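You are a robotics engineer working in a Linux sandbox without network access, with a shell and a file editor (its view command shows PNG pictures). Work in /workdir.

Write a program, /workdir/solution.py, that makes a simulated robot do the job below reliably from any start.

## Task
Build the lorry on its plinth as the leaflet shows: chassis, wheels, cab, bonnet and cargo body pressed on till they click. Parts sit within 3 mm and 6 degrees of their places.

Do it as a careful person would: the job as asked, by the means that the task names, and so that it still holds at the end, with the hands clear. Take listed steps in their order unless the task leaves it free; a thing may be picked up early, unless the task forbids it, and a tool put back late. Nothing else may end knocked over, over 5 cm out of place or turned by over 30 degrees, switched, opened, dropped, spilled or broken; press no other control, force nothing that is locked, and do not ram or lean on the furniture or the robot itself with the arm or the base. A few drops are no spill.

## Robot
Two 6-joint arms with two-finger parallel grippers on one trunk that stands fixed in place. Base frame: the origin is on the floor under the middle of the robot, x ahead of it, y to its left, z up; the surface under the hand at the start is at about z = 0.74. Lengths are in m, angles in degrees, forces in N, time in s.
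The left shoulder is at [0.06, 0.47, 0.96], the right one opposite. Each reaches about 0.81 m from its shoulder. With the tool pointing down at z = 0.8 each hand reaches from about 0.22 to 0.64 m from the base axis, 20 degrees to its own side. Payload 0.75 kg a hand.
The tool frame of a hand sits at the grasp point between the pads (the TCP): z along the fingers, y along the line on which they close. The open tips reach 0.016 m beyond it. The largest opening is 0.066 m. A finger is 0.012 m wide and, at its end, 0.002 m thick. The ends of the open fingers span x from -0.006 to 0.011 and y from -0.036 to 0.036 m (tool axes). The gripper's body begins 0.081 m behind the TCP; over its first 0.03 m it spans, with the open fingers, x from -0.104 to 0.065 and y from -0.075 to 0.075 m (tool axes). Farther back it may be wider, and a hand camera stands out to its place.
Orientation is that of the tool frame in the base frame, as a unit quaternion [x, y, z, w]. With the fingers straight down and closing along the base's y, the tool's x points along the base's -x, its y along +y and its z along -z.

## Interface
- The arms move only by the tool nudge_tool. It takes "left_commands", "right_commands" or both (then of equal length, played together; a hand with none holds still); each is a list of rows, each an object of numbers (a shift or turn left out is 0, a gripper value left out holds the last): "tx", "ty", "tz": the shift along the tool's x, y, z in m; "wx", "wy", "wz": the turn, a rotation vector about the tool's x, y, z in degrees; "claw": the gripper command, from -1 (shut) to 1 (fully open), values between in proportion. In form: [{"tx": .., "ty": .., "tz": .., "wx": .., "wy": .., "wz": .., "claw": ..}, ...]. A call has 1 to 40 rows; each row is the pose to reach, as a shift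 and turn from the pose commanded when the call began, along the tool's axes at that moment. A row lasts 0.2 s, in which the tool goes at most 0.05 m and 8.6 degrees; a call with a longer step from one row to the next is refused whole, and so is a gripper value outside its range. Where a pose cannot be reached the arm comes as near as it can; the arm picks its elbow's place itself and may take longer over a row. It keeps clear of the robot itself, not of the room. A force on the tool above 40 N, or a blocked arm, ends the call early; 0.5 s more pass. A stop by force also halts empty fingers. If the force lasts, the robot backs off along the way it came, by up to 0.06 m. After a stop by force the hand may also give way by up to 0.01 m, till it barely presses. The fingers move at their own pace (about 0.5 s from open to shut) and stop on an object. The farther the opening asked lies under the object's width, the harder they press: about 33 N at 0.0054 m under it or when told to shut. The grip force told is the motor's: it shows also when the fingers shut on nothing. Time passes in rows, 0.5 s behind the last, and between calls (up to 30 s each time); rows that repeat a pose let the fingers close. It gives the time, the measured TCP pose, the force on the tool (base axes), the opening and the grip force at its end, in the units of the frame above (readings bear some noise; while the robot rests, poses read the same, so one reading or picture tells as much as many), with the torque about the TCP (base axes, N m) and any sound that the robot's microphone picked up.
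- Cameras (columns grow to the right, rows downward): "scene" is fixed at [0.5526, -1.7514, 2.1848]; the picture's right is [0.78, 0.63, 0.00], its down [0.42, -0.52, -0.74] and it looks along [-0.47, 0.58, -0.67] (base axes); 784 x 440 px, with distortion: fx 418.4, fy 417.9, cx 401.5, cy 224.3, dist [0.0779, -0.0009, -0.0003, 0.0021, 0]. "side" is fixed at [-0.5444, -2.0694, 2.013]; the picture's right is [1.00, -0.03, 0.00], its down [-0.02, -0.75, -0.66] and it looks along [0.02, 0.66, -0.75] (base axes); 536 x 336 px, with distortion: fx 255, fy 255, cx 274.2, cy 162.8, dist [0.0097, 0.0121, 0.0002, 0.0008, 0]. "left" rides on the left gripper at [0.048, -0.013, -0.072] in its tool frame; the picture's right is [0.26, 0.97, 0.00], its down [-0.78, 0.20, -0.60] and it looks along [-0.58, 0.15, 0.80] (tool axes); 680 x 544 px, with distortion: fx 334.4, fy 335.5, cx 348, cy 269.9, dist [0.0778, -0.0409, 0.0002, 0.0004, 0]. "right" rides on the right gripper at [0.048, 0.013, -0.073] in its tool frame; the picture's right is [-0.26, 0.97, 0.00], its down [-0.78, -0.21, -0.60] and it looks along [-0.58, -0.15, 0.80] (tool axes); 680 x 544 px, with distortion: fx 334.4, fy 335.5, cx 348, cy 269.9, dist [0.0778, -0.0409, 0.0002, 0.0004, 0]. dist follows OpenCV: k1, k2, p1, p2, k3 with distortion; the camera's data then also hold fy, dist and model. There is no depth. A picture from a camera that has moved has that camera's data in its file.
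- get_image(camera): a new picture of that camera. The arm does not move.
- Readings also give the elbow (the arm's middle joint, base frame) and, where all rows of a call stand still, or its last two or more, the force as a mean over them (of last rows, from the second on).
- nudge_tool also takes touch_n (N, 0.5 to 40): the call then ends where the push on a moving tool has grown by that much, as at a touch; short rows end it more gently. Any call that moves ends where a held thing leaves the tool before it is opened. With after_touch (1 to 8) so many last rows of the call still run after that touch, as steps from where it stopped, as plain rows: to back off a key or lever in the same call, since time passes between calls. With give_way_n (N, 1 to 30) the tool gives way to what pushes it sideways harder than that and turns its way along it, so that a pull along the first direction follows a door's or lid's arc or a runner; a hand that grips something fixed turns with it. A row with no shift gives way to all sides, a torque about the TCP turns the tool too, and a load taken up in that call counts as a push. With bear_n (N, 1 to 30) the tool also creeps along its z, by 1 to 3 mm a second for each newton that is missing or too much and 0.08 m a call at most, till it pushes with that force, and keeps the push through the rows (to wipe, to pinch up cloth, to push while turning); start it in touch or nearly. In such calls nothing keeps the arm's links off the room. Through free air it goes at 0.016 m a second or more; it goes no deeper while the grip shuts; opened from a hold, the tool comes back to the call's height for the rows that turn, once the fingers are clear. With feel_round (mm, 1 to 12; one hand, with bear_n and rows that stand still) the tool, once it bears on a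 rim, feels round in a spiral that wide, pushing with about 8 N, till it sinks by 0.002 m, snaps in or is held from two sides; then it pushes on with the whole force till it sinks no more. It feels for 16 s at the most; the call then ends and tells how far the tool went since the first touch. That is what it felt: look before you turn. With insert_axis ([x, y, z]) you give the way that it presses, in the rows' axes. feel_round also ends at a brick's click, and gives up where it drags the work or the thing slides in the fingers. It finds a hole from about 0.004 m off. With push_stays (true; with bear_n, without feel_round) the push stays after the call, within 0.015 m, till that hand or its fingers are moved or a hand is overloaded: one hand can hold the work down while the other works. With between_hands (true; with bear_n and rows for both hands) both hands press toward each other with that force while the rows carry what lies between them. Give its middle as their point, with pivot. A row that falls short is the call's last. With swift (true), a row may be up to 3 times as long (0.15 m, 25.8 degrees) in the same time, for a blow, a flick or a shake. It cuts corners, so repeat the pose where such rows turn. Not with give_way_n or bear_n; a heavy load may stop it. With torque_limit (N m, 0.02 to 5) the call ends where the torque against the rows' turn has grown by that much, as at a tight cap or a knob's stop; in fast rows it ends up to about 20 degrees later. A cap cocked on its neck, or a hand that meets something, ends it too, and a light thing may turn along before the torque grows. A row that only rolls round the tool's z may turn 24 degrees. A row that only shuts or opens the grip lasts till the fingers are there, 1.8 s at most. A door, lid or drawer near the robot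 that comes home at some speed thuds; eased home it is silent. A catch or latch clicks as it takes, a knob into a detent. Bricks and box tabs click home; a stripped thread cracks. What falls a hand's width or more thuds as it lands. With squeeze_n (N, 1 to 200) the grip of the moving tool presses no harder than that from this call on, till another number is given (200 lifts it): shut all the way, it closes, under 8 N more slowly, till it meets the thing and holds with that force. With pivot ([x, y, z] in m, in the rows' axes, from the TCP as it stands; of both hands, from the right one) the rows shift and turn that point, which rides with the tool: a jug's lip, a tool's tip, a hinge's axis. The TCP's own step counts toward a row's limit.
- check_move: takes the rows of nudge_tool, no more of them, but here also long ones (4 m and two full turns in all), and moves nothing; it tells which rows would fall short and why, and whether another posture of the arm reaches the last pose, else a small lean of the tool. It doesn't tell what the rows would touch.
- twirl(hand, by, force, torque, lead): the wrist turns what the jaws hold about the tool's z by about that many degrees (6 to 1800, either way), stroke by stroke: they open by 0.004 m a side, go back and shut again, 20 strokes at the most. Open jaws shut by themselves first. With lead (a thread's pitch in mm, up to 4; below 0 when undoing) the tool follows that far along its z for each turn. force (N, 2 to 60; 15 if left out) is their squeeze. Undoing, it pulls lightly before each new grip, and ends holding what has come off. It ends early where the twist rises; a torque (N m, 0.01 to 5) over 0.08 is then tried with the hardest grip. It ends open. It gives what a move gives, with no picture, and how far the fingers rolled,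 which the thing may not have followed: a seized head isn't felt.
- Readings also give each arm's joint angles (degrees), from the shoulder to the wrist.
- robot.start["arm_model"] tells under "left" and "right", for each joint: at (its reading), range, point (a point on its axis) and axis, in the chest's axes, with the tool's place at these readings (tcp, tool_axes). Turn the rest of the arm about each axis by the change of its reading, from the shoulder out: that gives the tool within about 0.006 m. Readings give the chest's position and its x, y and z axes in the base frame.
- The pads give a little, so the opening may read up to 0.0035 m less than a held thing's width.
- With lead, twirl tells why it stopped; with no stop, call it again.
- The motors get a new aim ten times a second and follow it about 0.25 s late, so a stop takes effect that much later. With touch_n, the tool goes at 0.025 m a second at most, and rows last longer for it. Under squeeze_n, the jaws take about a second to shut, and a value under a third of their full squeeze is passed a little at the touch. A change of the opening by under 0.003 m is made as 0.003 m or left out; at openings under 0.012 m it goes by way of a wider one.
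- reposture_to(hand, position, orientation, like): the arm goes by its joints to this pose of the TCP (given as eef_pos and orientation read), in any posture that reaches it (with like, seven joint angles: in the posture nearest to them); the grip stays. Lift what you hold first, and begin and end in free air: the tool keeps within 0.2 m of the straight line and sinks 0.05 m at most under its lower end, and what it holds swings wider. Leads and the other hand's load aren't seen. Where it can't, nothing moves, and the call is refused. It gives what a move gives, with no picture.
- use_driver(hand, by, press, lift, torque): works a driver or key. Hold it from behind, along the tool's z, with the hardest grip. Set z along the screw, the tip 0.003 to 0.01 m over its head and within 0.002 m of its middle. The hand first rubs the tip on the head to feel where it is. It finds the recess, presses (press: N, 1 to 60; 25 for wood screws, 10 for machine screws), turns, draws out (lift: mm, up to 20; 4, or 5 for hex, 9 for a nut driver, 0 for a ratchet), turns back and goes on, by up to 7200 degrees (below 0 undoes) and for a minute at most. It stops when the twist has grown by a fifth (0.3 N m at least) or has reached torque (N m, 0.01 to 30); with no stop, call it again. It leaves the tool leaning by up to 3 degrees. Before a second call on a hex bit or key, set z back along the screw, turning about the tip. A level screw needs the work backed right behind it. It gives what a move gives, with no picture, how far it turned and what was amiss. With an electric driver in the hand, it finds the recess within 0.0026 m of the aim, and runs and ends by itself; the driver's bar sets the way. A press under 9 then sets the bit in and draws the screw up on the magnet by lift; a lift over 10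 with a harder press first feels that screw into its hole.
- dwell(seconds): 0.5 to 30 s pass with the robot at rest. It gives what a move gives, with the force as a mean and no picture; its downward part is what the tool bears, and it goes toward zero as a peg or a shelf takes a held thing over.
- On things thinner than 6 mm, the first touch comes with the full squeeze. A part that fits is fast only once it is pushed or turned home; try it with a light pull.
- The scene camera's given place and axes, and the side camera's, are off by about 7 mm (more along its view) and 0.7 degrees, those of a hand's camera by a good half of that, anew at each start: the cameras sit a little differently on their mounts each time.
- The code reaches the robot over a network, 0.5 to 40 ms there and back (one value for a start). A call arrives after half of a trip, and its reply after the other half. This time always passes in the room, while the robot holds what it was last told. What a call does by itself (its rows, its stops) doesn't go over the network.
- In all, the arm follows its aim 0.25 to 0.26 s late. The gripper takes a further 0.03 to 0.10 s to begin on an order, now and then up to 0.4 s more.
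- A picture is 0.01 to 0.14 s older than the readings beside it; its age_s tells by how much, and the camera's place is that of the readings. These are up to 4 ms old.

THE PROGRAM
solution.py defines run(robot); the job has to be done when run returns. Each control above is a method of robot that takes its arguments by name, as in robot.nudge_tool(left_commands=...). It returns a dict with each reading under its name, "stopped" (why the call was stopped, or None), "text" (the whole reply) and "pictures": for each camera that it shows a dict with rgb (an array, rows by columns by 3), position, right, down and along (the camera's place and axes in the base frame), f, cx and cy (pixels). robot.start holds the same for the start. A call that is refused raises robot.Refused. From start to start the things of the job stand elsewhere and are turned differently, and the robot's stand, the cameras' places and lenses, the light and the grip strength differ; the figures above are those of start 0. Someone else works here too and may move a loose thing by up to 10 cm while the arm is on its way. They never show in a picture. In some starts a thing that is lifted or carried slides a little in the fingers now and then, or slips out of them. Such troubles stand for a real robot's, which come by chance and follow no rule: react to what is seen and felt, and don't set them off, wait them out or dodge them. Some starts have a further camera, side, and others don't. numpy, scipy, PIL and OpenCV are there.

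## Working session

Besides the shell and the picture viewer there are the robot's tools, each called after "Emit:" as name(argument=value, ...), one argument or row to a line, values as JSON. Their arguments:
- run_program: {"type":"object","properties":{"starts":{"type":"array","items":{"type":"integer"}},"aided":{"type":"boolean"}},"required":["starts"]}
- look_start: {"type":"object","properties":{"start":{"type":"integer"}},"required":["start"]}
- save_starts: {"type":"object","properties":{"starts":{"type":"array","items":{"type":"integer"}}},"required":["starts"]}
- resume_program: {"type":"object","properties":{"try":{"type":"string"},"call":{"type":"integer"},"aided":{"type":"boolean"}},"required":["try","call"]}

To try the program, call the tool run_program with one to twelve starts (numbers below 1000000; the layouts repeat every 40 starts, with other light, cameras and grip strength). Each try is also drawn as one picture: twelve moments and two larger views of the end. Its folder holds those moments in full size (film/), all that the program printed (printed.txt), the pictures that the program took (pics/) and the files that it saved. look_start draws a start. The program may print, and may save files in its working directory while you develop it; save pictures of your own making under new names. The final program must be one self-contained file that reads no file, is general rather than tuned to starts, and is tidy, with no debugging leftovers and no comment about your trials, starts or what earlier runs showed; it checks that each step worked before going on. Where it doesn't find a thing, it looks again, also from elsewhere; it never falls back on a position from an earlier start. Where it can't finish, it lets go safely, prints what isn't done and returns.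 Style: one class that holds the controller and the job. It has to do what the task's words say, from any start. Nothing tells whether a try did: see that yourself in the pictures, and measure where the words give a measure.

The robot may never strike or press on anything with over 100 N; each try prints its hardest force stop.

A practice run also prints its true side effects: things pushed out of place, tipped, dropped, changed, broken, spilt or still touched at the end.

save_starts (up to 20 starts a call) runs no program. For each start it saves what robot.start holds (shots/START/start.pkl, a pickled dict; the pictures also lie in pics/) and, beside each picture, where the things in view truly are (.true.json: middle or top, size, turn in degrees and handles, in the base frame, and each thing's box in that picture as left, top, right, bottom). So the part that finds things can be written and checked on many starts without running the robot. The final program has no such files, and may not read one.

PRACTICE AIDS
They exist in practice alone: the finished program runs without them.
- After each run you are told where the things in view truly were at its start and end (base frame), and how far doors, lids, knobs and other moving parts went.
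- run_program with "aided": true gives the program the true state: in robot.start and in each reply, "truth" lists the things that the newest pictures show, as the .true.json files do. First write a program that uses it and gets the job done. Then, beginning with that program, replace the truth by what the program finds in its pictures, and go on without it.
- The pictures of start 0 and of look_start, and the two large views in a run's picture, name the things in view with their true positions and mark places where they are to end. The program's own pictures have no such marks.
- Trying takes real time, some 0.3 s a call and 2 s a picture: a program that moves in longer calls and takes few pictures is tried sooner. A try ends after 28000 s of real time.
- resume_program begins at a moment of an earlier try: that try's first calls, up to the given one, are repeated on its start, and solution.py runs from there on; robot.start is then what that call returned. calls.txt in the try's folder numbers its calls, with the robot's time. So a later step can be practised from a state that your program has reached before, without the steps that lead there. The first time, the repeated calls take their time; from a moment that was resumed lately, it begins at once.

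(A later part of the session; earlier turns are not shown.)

View /tmp/ov.png

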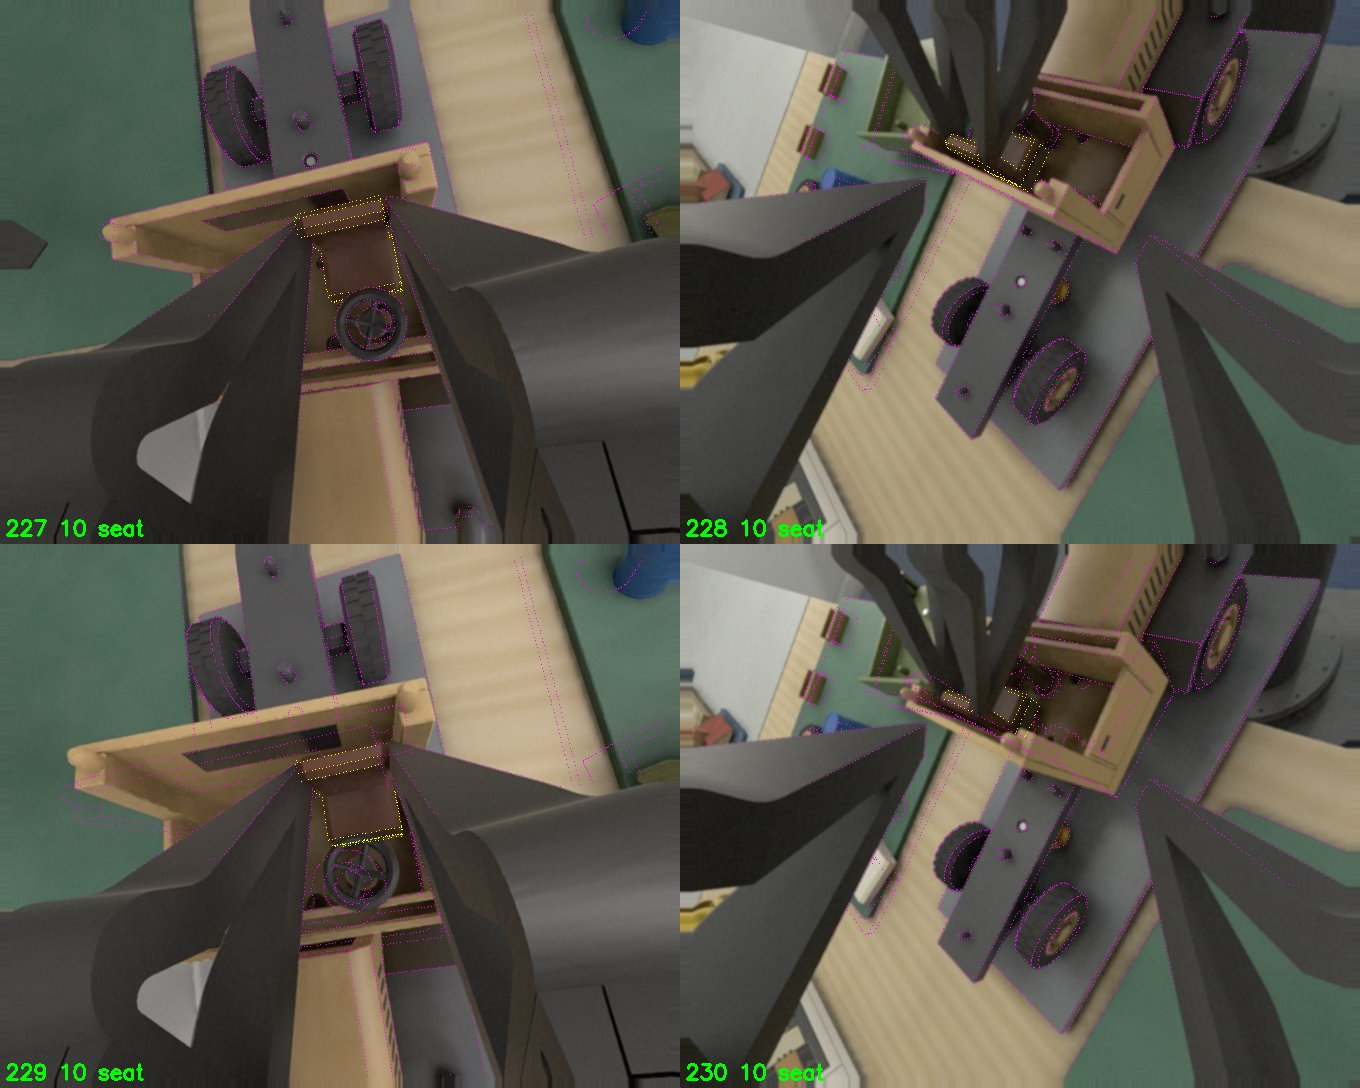

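```bash
cd /workdir && wc -l src/*.py && cat src/i_job.py
```

```text
   175 src/a_geo.py
   153 src/b_parts.py
   156 src/c_see.py
   175 src/d_arm.py
   303 src/e_state.py
   249 src/f_find.py
   288 src/g_move.py
   198 src/h_plan.py
   567 src/i_job.py
  2264 total

    # ------------------------------------------------------------ pressing and sliding

    def touch(self, arm, T, normal, opening=0.0):
        """Brings the fingertips to just before a surface, where T would touch it."""
        self.open_freely(arm, opening)
        self.travel(arm, self.joints(arm, pose(normal * 0.006 + Z * LIFT) @ T))
        before = self.where(self.plinth)
        self.observe([arm], WIDE_FIT)
        T = self.where(self.plinth) @ inverse(before) @ T
        self.settle(arm, pose(normal * 0.005) @ T, 0.001)
        self.observe([arm])
        self.settle(arm, pose(normal * 0.001) @ T, 0.001)

    def withdraw(self, arm, normal):
        self.relax(arm)
        self.follow(arm, self.line(arm, pose(normal * 0.005) @ self.tool(arm)), 0.3, learn=False)
        self.follow(arm, self.line(arm, pose(Z * LIFT) @ self.tool(arm)), 0.4)

    def best_poke(self, arms, points, normal):
        """The handiest arm and pose to press on one of some (point, cost) pairs; None if there is none."""
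        options = [(cost + extra, arm, T) for arm in arms for point, extra in points
                   for cost, T in [self.fingertip_pose(arm, point, normal)] if np.isfinite(cost)]
        return min(options, key=lambda option: option[0])[1:] if options else None

    def poke(self, arms, points, normal, forces):
        """Presses with the fingertips on one of some (point, cost) pairs; returns the arm, still pressing."""
        for arm in arms:
            if len(arms) > 1 or arm.adrift:
                self.park(arm)
        arm, T = self.best_poke(arms, points, normal) or self.fail('no way to press')
        self.touch(arm, T, normal)
        self.push(arm, -normal, TIP_CORNERS.mean(0), forces)
        return arm

    def bracing(self, index):
        """Where the chassis, or else the plinth, can be held down so that a wheel's push shifts neither."""
        wheel = np.array(STEPS[index][1]) / 1000
        spots = [(apply(self.where(self.parts[0]), (x, 0, 0.024)), x, 0) for x in (-0.118, -0.065, 0.028, 0.08, 0.104)]
        spots += [(apply(self.plinth.T, (x, -0.058 * np.sign(wheel[1]), 0.0117)), x, 2.5)
                  for x in (-0.14, -0.055, -0.025, 0.005, 0.04, 0.135)]
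        return [(point, cost + 12 * abs(x - wheel[0])) for point, x, cost in spots]

    def riders(self, slab):
        """A slab with all that stands on it."""
        loose = [part for part in self.parts if part.found and part.parent is None]
        return [slab] + [part for part in self.parts if self.rides(part, slab)] + [
            part for part in loose if (np.abs(apply(inverse(slab.T), self.middle(part))[:2]) < slab.form.high[:2]).all()]

    def slides_freely(self, slab, goal):
        rim = slab.form.points[(slab.form.solid == 0) & (slab.form.points[:, 2] < 0.001) & (slab.form.lottery < 0.2)]
        way = np.array([slab.T @ step(gap(slab.T, goal) * share) for share in np.linspace(0, 1, 6)])
        gaps = clearance([self.platform] + self.items(self.riders(slab)), way, rim + Z * 0.005, 0.0, 0.013)
        return gaps.min() > gaps[0] - 0.003

    def slide(self, slab, goal, hands):
        """Slides a slab to a pose with hands that hold or touch it: (arm, tool pose in its axes, steady force) each."""
        start, motion, riders = slab.T, gap(slab.T, goal), self.riders(slab)
        shares = np.linspace(0, 1, int(np.linalg.norm(motion[:3]) / 0.005) + 4)
        way = start @ np.array([step(motion * share) for share in shares])
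        drag, slab.sure = unit(goal[:3, 3] - start[:3, 3]) * DRAGS[slab is self.plinth] / len(hands), False
        try:
            for poses, press, pull in ((way[:1], 0.5, 0), (way[:1], 1, 0.5), (way[1:], 1, 1), (way[-1:], 0.5, 0.3)):
                self.drive([(arm, self.track(arm, self.joints(arm, poses @ hold), 9, force * press + drag * pull)[0])
                            for arm, hold, force in hands])
        finally:
            moved = np.mean([gap(start, self.tool(arm) @ inverse(hold)) for arm, hold, _ in hands], 0)
            for body in riders:
                if body.parent is None:
                    body.T = start @ step(moved * [1, 1, 0, 0, 0, 1]) @ inverse(start) @ body.T
            self.note('slid', gap(goal, slab.T))

    def shove(self, mat, goal):
        """Slides a mat to a pose, held by its edges between the fingertips of both hands."""
        self.make_way(None)
        riders, half, best = self.riders(mat), mat.form.highs[0], (np.inf, None)
        normals = [mat.T[:3, 1] * arm.side for arm in self.arms]
        for x in (0, 0.03, -0.03, -0.06, 0.06, -0.1, -0.14):
            if x * x / half[1] < best[0] - 2.5:
                costs, tools = zip(*[self.fingertip_pose(
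                    arm, apply(mat.T, (x, half[1] * arm.side, half[2] * 0.58)), normal, riders, goal @ inverse(mat.T))
                    for arm, normal in zip(self.arms, normals)])
                best = min(best, (sum(costs) + x * x / half[1], tools), key=lambda option: option[0])
        holds = [inverse(mat.T) @ T for T in best[1] or self.fail('no way to take hold of the ' + mat.kind)]
        for arm, hold, normal in zip(self.arms, holds, normals):
            self.touch(arm, mat.T @ hold, normal)
        self.slide(mat, goal, [(arm, hold, -normal * SQUEEZE) for arm, hold, normal in zip(self.arms, holds, normals)])
        for arm, normal in zip(self.arms, normals):
            self.withdraw(arm, normal)
        self.make_way(None)
        self.find_slab(mat, riders)

    def tow(self, goal):
        """Drags the plinth to a pose by the middle of its chassis, bearing down a little lest that spring off."""
        plinth, chassis, ends = self.plinth, self.parts[0], []
        for plinth.T in (goal, plinth.T):
            ends.append(self.both_ratings(chassis, self.where(chassis), Z * LIFT, PICK_PLAY))
        grasp = self.best_grasp(chassis, *ends)
        arm = grasp.arm if np.isfinite(grasp.cost) else self.fail('no way to tow the plinth')
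        self.note(f'tow {arm.name} {grasp.cost:.1f}', gap(plinth.T, goal))
        self.make_way(arm)
        self.shake(plinth, *SLIDE / 5)
        self.clasp(chassis, grasp)
        try:
            self.slide(plinth, goal, [(arm, inverse(plinth.T) @ self.tool(arm), -Z * BEARING)])
            self.relax(arm, -Z * BEARING / 2)
        finally:
            self.release(arm, chassis)
        self.find_slab(plinth)
        self.note('found', gap(goal, plinth.T))
        self.press_again()

    def push_back(self):
        """Pushes the plinth toward where it came from, with the open fingertips against the lorry's bumper."""
        plinth, motion = self.plinth, gap(self.plinth.T, self.plinth.home)
        veer = np.clip(motion[5], -motion[0], motion[0])
        aside = np.clip(motion[1], *motion[0] * (veer / 2 + np.array([-SIDEWAYS, SIDEWAYS])))
        goal, normal = plinth.T @ step(np.array([motion[0], aside, 0, 0, 0, veer])), -plinth.T[:3, 0]
        tools = np.array([self.where(self.parts[0]) @ pose(BUMPER, turn(Y, -lean) @ turn(X, 180)) @ pose(-FINGER_EDGE)
                          for lean in (4, 9, 14)])
        costs = np.array([np.maximum(*[self.awkwardness(arm, T @ tools, Z * LIFT) for T in (np.eye(4), goal @ inverse(plinth.T))])
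                          - 300 * self.room(arm, self.joints(arm, pose(normal * 0.006) @ tools), PUSHING_WIDTH, self.obstacles())
                          for arm in self.arms])
        a, k = np.unravel_index(costs.argmin(), costs.shape)
        arm, hold = self.arms[a] if np.isfinite(costs[a, k]) else self.fail('no way to push'), inverse(plinth.T) @ tools[k]
        self.note(f'push back {arm.name} {np.round(costs, 1).tolist()}', gap(plinth.T, goal))
        self.make_way(arm)
        self.touch(arm, plinth.T @ hold, normal, PUSHING_WIDTH)
        self.slide(plinth, goal, [(arm, hold, -Z * 2)])
        self.withdraw(arm, normal)
        self.find_slab(plinth)
        self.note('found', gap(goal, plinth.T))

    def find_slab(self, slab, riders=()):
        """Finds the plinth or a mat again after it has moved, and takes the loose things on it along."""
        arm, start, loose = self.free_arm(slab.T[:3, 3]), slab.T, [body for body in riders[1:] if body.parent is None]
        for body in loose:
            body.hidden = True
        slab.sure = False
        for along, turned in SPOT_VIEWS:
            if not self.face(arm, slab.T[:3, 3], sights_along(np.array(along) * [1, arm.side, 1], 0.36), turned):
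                continue
            if slab.sure:
                self.observe([arm], WIDE_FIT)
                break
            self.doubt(slab, (15, 15, 0.1), (0.02, 0.02, 5))
            views = self.observe([arm], WIDEST_FIT)
            if slab.score < GOOD_FIT:
                slab.T = self.match_slab(views[0], slab, PAINTS[slab.form.paints[0]], start[:3, 3], 0.12)
                self.doubt(slab, (15, 15, 0.1), (0.02, 0.02, 5))
                self.observe([arm], WIDEST_FIT, [slab])
            slab.sure = slab.score > GOOD_FIT - 0.05
        for body in loose:
            body.T, body.hidden = slab.T @ inverse(start) @ body.T, False
            self.doubt(body, (2, 2, 1), (1, 1, 3))
        self.park(arm)

    # ------------------------------------------------------------ handling parts

    def carrier(self, index):
        return self.parts[CARRIERS[index]] if index else self.plinth

    def place(self, index):
        """Where a part belongs, reckoned from the body that carries it."""
        nominal = [pose(np.array(place) / 1000, turn(X, angle)) for _, place, angle, _ in STEPS] + [np.eye(4)]
        return self.where(self.carrier(index)) @ inverse(nominal[CARRIERS[index]]) @ nominal[index]

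    def misfit(self, index):
        """How far a part is from its place: sideways, in height and in degrees."""
        body = self.parts[index]
        place, middle = self.place(index), pose(centre(body.form))
        errors = np.array([gap(place @ twin @ middle, self.where(body) @ middle) for twin in body.form.grasps.twins])
        errors[:, 5] *= body.kind not in ROUND
        error = errors[np.linalg.norm(errors[:, 3:], axis=1).argmin()]
        return np.linalg.norm(error[:2]), error[2], np.degrees(np.linalg.norm(error[3:]))

    def widest(self, arm, body, T, width, play):
        """The widest opening, up to some play, with which the fingers clear all but a part on their way to T."""
        q, others = self.joints(arm, T @ pose(np.outer([0, 0.012, 0.025, HOVER], -Z))), self.limbs(self.other(arm))
        for share in (1, 0.7, 0.5, 0.35, 0.2):
            opening = opening_for(width, play * share)
            if self.room(arm, q, opening, self.obstacles([body] * (share < 0.6)) + others).min() > 0.001 + 0.001 * share:
                break
        return opening

    def make_way(self, worker):
        """Parks the arms, but for the one that is about to work."""
        for arm in self.arms:
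            if arm is not worker or arm.adrift:
                self.park(arm)

    def clasp(self, body, grasp):
        """Closes a hand on a part that lies somewhere, is fitted or is held out by the other hand."""
        arm, body.T, giver = grasp.arm, body.T @ grasp.start, self.other(grasp.arm)
        sink = Z * 0.001 * (np.ptp(np.vstack(body.form.corners) @ body.T[2, :3]) < 0.008 and not giver.held)

        def target(back):
            return pose(-sink) @ self.where(body) @ grasp.tool @ pose(-Z * back)

        self.open_freely(arm, self.widest(arm, body, pose(sink) @ target(0), grasp.width, 0.012))
        self.travel(arm, self.joints(arm, target(HOVER)))
        if giver.held:
            self.fade(arm, 60)
            self.observe([giver, arm], WIDEST_FIT)
        elif not body.fitted:
            self.doubt(body, (3, 3, 1), (2, 2, 4))
        for back, schedule, least in ((0.02, WIDE_FIT, 0.27), (0, FINE_FIT, 0.24), (0, FINE_FIT, 0.12)):
            expected, body.score = self.middle(body), 0.35
            self.observe([arm] + [giver] * bool(giver.held), schedule)
            if body.score < least or np.linalg.norm(self.middle(body) - expected) > 0.012:
                body.found = body.sure = bool(giver.held) or body.fitted
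                self.plinth.sure &= not body.fitted
                self.fail('the ' + body.kind + ' is not where it was')
            self.settle(arm, target(back), 0.0015)
        self.open_to(arm, 0)
        if abs(arm.width - grasp.width + 0.0012) > min(0.004, 0.55 * grasp.width):
            body.sure = False
            self.open_to(arm, opening_for(grasp.width, 0.004))
            self.fail('the fingers missed the ' + body.kind)
        arm.grip = grasp.width

    def seize(self, body, grasp):
        self.clasp(body, grasp)
        self.attach(body, grasp.arm)
        body.T = inverse(grasp.tool @ inverse(step(gap(inverse(body.T), grasp.tool) * [1, 0, 1, 0, 1, 0])))

    def release(self, arm, body):
        self.open_to(arm, self.widest(arm, body, self.tool(arm), arm.grip, 0.006))
        self.follow(arm, self.line(arm, self.tool(arm) @ pose(-Z * HOVER)), 0.4)

    def hand_over(self, body, grasp):
        """Passes a part to the other hand, which takes it by the given grasp."""
        giver = self.other(grasp.arm)
        cost, T = self.meeting(body, giver, inverse(body.T), grasp.start @ grasp.tool)
        self.travel(giver, self.joints(giver, T) if np.isfinite(cost) else self.fail('the hands cannot meet'))
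        self.inspect([giver])
        second = (grasp.start @ grasp.tool)[None]
        if np.isinf(self.crowding(inverse(body.T), giver.grip - 0.002, second, np.array([grasp.width - 0.002]))):
            self.fail('the ' + body.kind + ' sits badly in the fingers')
        self.seize(body, grasp)
        self.doubt(body, 1, 2)
        self.release(giver, body)
        self.inspect([grasp.arm, giver])
        self.park(giver)

    def holding(self, arm):
        return arm.width > max(arm.grip - 0.006, 0.3 * arm.grip)

    def inspect(self, eyes, share=1.0):
        """Looks how the part sits in the first of some hands after it may have slipped, and where the plinth is."""
        arm, body = eyes[0], eyes[0].held
        if not self.holding(arm):
            raise RuntimeError('the ' + body.kind + ' has slipped out')
        self.shake(body, *SLIP * share / 4)
        self.shake(self.plinth, *SLIDE * share / 10)
        self.fade(arm, 10 * share)
        self.observe(eyes, WIDE_FIT, [body, self.plinth])

    def check_grip(self, arm, poses):
        """Makes sure that the hand can take these poses."""
        q = self.joints(arm, np.array(poses))
        if joint_room(q).min() < -3 or self.room(arm, q, arm.width, self.obstacles([arm.held])).min() < -0.0025:
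            raise RuntimeError('the ' + arm.held.kind + ' sits badly in the fingers')

    def let_go(self, eyes, parent):
< truncated lines 277-303 >
... in self.free_spots(body)])
        costs = self.awkwardness(arm, stops @ inverse(body.T), Z * LIFT) - 60 * (turns[:, 2] @ ups.T).max(1) - turns[:, 2, 2]
        stops = stops.reshape(-1, 4, 4)[np.argsort(costs.ravel())[:min(np.isfinite(costs).sum(), 400)]]
        gaps = [self.room(arm, self.joints(arm, stops @ inverse(body.T) @ pose(-Z * back)), opening_for(arm.grip, 0.002),
                          self.obstacles([body])) for back in (0, 0.02, HOVER)]
        clear = np.flatnonzero(np.min(gaps, 0) > 0.001)
        if not len(clear):
            raise RuntimeError('no place to put the ' + body.kind)
        self.set_down(arm, stops[clear[0]])

    # ------------------------------------------------------------ the job

    def lower(self, index, arm, twin):
        """Takes the held part down onto its pegs or into its slot; returns the arms that watch it."""
        body, depth = arm.held, STEPS[index][3] / 1000
        slack = 0.002 * (index in CLICKS)

        def target(level):
            return self.place(index) @ pose(Z * level) @ twin @ inverse(body.T)

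        def height():
            return apply(inverse(self.place(index)), self.where(body)[:3, 3])[2]

        hovers = self.joints(arm, pose(np.outer([0, 0.01, 0.025, 0.045, 0.06], Z)) @ target(depth + 0.015))
        gaps = self.room(arm, hovers, arm.width, self.obstacles([body]), 0.006, body)
        self.travel(arm, hovers[np.argmax(gaps - (joint_room(hovers) < -2))])
        self.inspect([arm])
        eyes = self.watch(arm, self.carrier(index), target(0))
        self.inspect(eyes, 0.5)
        if self.plinth.score < 0.35:
            self.plinth.sure = False
            raise RuntimeError('the plinth is not where it was')
        for enough in (slack + 0.0025, slack + 0.0035, depth - 0.003):
            self.check_grip(arm, [target(level) for level in (0, depth / 2, depth)])
            self.settle(arm, target(depth + 0.004), 0.001)
            self.observe(eyes)
            self.note('before', gap(self.place(index) @ twin, self.where(body)))
            self.settle(arm, target(depth + 0.004), 0.0015)
            for level, entry in ((0.01, depth), (slack, 0.006)) if depth > 0.03 else ((slack, depth),):
                self.creep(arm, target(level), body.T[:3, 3], -self.place(index)[:3, 2], entry - level)
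                self.inspect(eyes, 0.5)
                self.note('crept', gap(self.place(index) @ twin, self.where(body)))
                if height() > level + 0.006:
                    break
            if height() < enough:
                return eyes
            way = self.place(index)[:3, 2] * (depth + 0.007 - height())
            self.follow(arm, self.line(arm, pose(way) @ self.tool(arm)), 0.2, learn=False)
            self.inspect(eyes)
        raise RuntimeError('the ' + body.kind + ' does not go down')

    def press_home(self, index, eyes=()):
        """Presses a part on till it clicks: in the grip of the first of some hands, or else with a fingertip."""
        body, up = self.parts[index], self.place(index)[:3, 2]
        arms, helper = self.arms, None
        if body.kind == 'wheel':
            arms = eyes[:1] or [self.left if up[1] > 0 else self.right]
            eyes, helper = eyes[:1], self.other(arms[0])
            if not eyes:
                self.park(arms[0])
            self.poke([helper], self.bracing(index), Z, BRACE_FORCES)
        snaps = self.snaps
        if eyes:
            self.push(eyes[0], -up, body.T[:3, 3], CLICK_FORCES[:-2])
            self.relax(eyes[0], -up * 4)
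            self.inspect(eyes)
            self.let_go(eyes, self.carrier(index))
        else:
            points = [(apply(self.where(body), (x / 1000, 0, z / 1000)), 2 * k) for k, (x, z) in enumerate(CLICKS[index])]
            arm = self.poke(arms, points, up, CLICK_FORCES)
            self.withdraw(arm, up)
            self.shake(body, 1, 1)
            self.shake(self.plinth, *SLIDE / 5)
            self.observe([arm], WIDE_FIT, [self.plinth])
        body.clicked |= self.snaps > snaps
        if helper:
            self.withdraw(helper, Z)
            self.park(helper)

    def press_again(self):
        """Presses clicked parts on again, the chassis and the newest first, while one is known to have sprung off."""
        clicked = [index for index in sorted(CLICKS) if self.parts[index].clicked]
        for index in clicked[:1] + clicked[:0:-1]:
            if self.snaps - self.pops < len(clicked):
                self.note(f'again {index}')
                self.persist(lambda: self.press_home(index), lambda: self.snaps - self.pops >= len(clicked), 1)
        self.pops = self.snaps - len(clicked)

    def insert(self, index, grasp):
        arm, body = grasp.arm, self.parts[index]
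        eyes = self.lower(index, arm, grasp.end)
        central = index in CLICKS and np.linalg.norm(apply(inverse(body.T), PINCH_POINT)[:2]) < 0.012
        if central and (body.kind != 'wheel' or self.best_poke([self.other(arm)], self.bracing(index), Z)):
            self.press_home(index, eyes)
        else:
            self.let_go(eyes, self.carrier(index))

    def seated(self, index, slack=0.0):
        aside, height, angle = self.misfit(index)
        return self.parts[index].score > 0.25 and aside < 0.0022 and abs(height) < 0.002 + slack and angle < 4.5

    def confirm(self, index):
        """Checks a part that was let go at its place, from more sides if it looks wrong, and gets its click."""
        body, slack = self.parts[index], 0.004 * (index in CLICKS)
        for attempt in range(3):
            self.press_again()
            if not body.clicked and not self.seated(index, slack):
                if self.plinth.score < GOOD_FIT:
                    self.find_slab(self.plinth)
                self.doubt(body, 3, 5)
                self.look_round(self.middle(body), 0.2)
            if attempt == 2 or not slack or body.clicked or not self.seated(index, slack):
                break
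            self.press_home(index)
        self.note(f'result {np.round(np.array(self.misfit(index)) * [1e3, 1e3, 1], 1)} score {body.score:.2f} click {body.clicked}')
        if not body.clicked and not self.seated(index, -slack / 4):
            body.found = body.sure = body.score > 0.35
            body.refused = body.found
            self.fail('the ' + body.kind + ' is not seated')
        body.T, body.fitted = inverse(self.where(body.parent)) @ self.place(index), True
        self.doubt(body, 0.4, (0.6, 0.6, 1))

    def station(self, index):
        """Where to tow the plinth before a step, so that it is in reach but well on the table; None if it may stay."""
        def stretch(T):
            return np.linalg.norm(apply(T, X * 0.085)[:2] - [0.06, 0.47])

        here, home, last = self.plinth.T, self.plinth.home, index == LAST_TOW
        if not 0 < index <= LAST_TOW or stretch(here) < STRETCHES[last] and (here[0, 3] > NEAREST_STATION - 0.01 or not last):
            return None
        x = max(self.table[1][0, 3] - OVERHANGS[last], NEAREST_STATION)
        stations = [pose((x, home[1, 3] + aside, TABLE), turn(Z, yaw)) for aside in np.arange(-3, 9) * 0.005 for yaw in (-4, 0, 4)
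                    if np.hypot(max(x - home[0, 3], 0), abs(aside) - SIDEWAYS * max(home[0, 3] - x, 0)) < 0.028]
        stations.sort(key=lambda T: max(stretch(T), STRETCHES[last] - 0.015) + 0.1 * abs(T[1, 3] - home[1, 3]) + 0.05 * abs(T[1, 0]))
        station = next((T for T in stations if self.slides_freely(self.plinth, T)), here)
        return station if np.linalg.norm(apply(station, X * 0.085) - apply(here, X * 0.085)) > 0.008 else None

    def draw_mat(self, parts):
        """Draws the right mat nearer if one of these parts lies on it out of reach; tells whether it did."""
        mat = self.mats[1]

        def reach(body, shift):
            grasps = body.form.grasps
            tools = pose(shift) @ body.T @ grasps.twins @ grasps.tools[:, None]
            return min((self.awkwardness(arm, tools, Z * LIFT).min(1) + grasps.costs).min() for arm in self.arms)

        parts = [body for body in self.riders(mat)[1:] if any(body is part for part in parts)]
        for shift in np.outer([0, 0.04, 0.06, 0.08], -X):
            parts = [body for body in parts if reach(body, shift) > AWKWARD - 1]
            if not parts:
                break
        goal = pose(shift) @ mat.T
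        if shift.any() and goal[0, 3] > mat.home[0, 3] - 0.1 and self.slides_freely(mat, goal):
            self.shove(mat, goal)
            return True
        return False

    def dislodge(self, body):
        """Pushes a part that no hand can grasp to where it lies more freely."""
        T, middle, options = self.where(body), self.middle(body), []
        points, others = apply(T, body.form.points[body.form.lottery < 0.25]), self.obstacles([body])
        middle[2] = min(middle[2], points[:, 2].min() + 0.008)
        for way in about(Z, np.arange(0, 360, 30)) @ X:
            point = middle + way * (cast([(body.form, T)], middle - way * 0.2, way[None]).t[0] - 0.2)
            gaps = clearance(others, pose(np.outer(np.arange(7), way) / 100 + Z * 0.004), points, 0.0, 0.002)
            for count in (3, 6):
                shift = pose(way * count / 100)
                goal = apply(shift, middle)
                if np.isfinite(point).all() and gaps[:count + 1].min() > gaps[0] - 0.002 and goal[0] > self.table[1][0, 3] - 0.17:
                    costs = [rating.costs.min() for rating in self.both_ratings(body, shift @ T, Z * LIFT, PICK_PLAY)]
                    options.append((min(*costs, 10 + 20 * np.hypot(goal[0] - 0.35, abs(goal[1]) - 0.3)), point, way, shift))
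        for _, point, way, shift in sorted(options, key=lambda option: option[0]):
            for arm in self.arms[::1 if point[1] > 0 else -1]:
                cost, tool = self.fingertip_pose(arm, point, -way, [body], shift)
                if np.isfinite(cost):
                    self.make_way(arm)
                    self.touch(arm, tool, -way)
                    body.T, body.found, body.sure = shift @ body.T, False, False
                    self.follow(arm, self.line(arm, shift @ self.tool(arm)), 0.2, learn=False)
                    return self.withdraw(arm, -way)
        self.fail('no way to grasp the ' + body.kind)

    def fit(self, index):
        """One go at a step: it ends with the part fitted, or lying better for the next go."""
        body = self.parts[index]
        if not self.plinth.sure:
            self.find_slab(self.plinth)
        if not body.sure:
            self.locate(body)
        if self.seated(index, 0.004 * (index in CLICKS)) and not body.refused:
            self.attach(body, self.carrier(index))
            return self.confirm(index)
        goal = self.place(index)
        out = goal[:3, 2] * (STEPS[index][3] / 1000 + 0.015)
        lift = out if self.misfit(index)[0] < 0.008 else Z * LIFT
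        starts, ends = self.both_ratings(body, self.where(body), lift, PICK_PLAY), self.both_ratings(body, goal, out, DROP_PLAY)
        grasp = self.plan(body, starts, ends)
        self.note(f'plan {grasp.arm.name} {grasp.cost:.1f} regrasp {grasp.stop is not None} hands {bool(grasp.onward) + bool(grasp.onward and grasp.onward.onward)}', gap(np.eye(4), grasp.tool))
        if not np.isfinite(grasp.cost):
            body.sure = False
            if all(np.isinf(rating.costs).all() for rating in ends):
                self.fail('the place of the ' + body.kind + ' is out of reach')
            return self.draw_mat([body]) or self.dislodge(body)
        self.make_way(grasp.arm)
        alike = np.linalg.norm(body.form.grasps.tools - grasp.tool, axis=(1, 2)) < 0.45
        body.shunned, body.clicked, body.refused = body.shunned + 0.7 * alike, False, False
        self.seize(body, grasp)
        self.follow(grasp.arm, self.line(grasp.arm, pose(lift) @ self.tool(grasp.arm)), 0.4)
        while grasp.onward:
            grasp = grasp.onward
            self.hand_over(body, grasp)
        if grasp.stop is not None:
            return self.set_down(grasp.arm, grasp.stop @ grasp.end)
        self.insert(index, grasp)
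        self.confirm(index)

    def recover(self):
        """After a setback: frees the hands, puts down what they hold and takes them out of the way."""
        for arm in self.arms:
            if arm.held and not self.holding(arm):
                arm.held.found = arm.held.sure = False
                self.attach(arm.held, None)
            if np.abs(arm.q - PARK).max() > 4:
                with suppress(RuntimeError):
                    self.relax(arm)
                    self.back_off(arm)
        for arm in sorted(self.arms, key=lambda arm: bool(arm.held)):
            self.park(arm)
            if arm.held:
                self.set_aside(arm)
                self.park(arm)

    def attempt(self, action):
        """Tells whether an action went without a setback."""
        try:
            action()
        except (RuntimeError, ValueError, self.robot.Refused) as setback:
            self.setback(setback)
            return False
        return True

    def persist(self, action, done, goes):
        """Repeats an action, recovering from its setbacks, until it is done or the goes are used up."""
        for _ in range(goes):
            if done() or not (self.attempt(action) or any(self.attempt(self.recover) for _ in range(3))):
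                break
        return done()

    @staticmethod
    def at_home(slab, within=0.03):
        return np.linalg.norm(gap(slab.home, slab.T)[:3]) < within

    def assemble(self):
        """Goes through the leaflet's steps for as long as they work."""
        self.persist(lambda: self.draw_mat(self.parts), lambda: False, 1)
        for index, body in enumerate(self.parts):
            if self.skips(index):
                continue
            self.tag = f'{index} {body.kind}'
            self.persist(lambda: self.tow(self.station(index)), lambda: self.station(index) is None, 2)
            if not self.persist(lambda: self.fit(index), lambda: body.fitted, 8):
                break
        self.tag = 'end'

    def build(self):
        """The whole job; prints what is left undone."""
        if not self.persist(self.survey, lambda: self.plinth and self.plinth.home is not None, 2):
            return print('Not done: the plinth and the parts were not found.')
        self.assemble()
        undone = [f'step {index + 1} ({body.kind})' for index, body in enumerate(self.parts) if not body.fitted]
        mat = self.mats[1]
        for slab, action in ((self.plinth, self.push_back), (mat, lambda: self.shove(mat, mat.home))):
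            self.persist(action, lambda: self.at_home(slab) or gap(slab.T, slab.home)[0] < 0.012, 3)
            undone += [] if self.at_home(slab, 0.048) else ['putting back the ' + slab.kind]
        self.persist(self.recover, lambda: False, 1)
        print('Not done: ' + ', '.join(undone) if undone else 'The lorry is built.')
```

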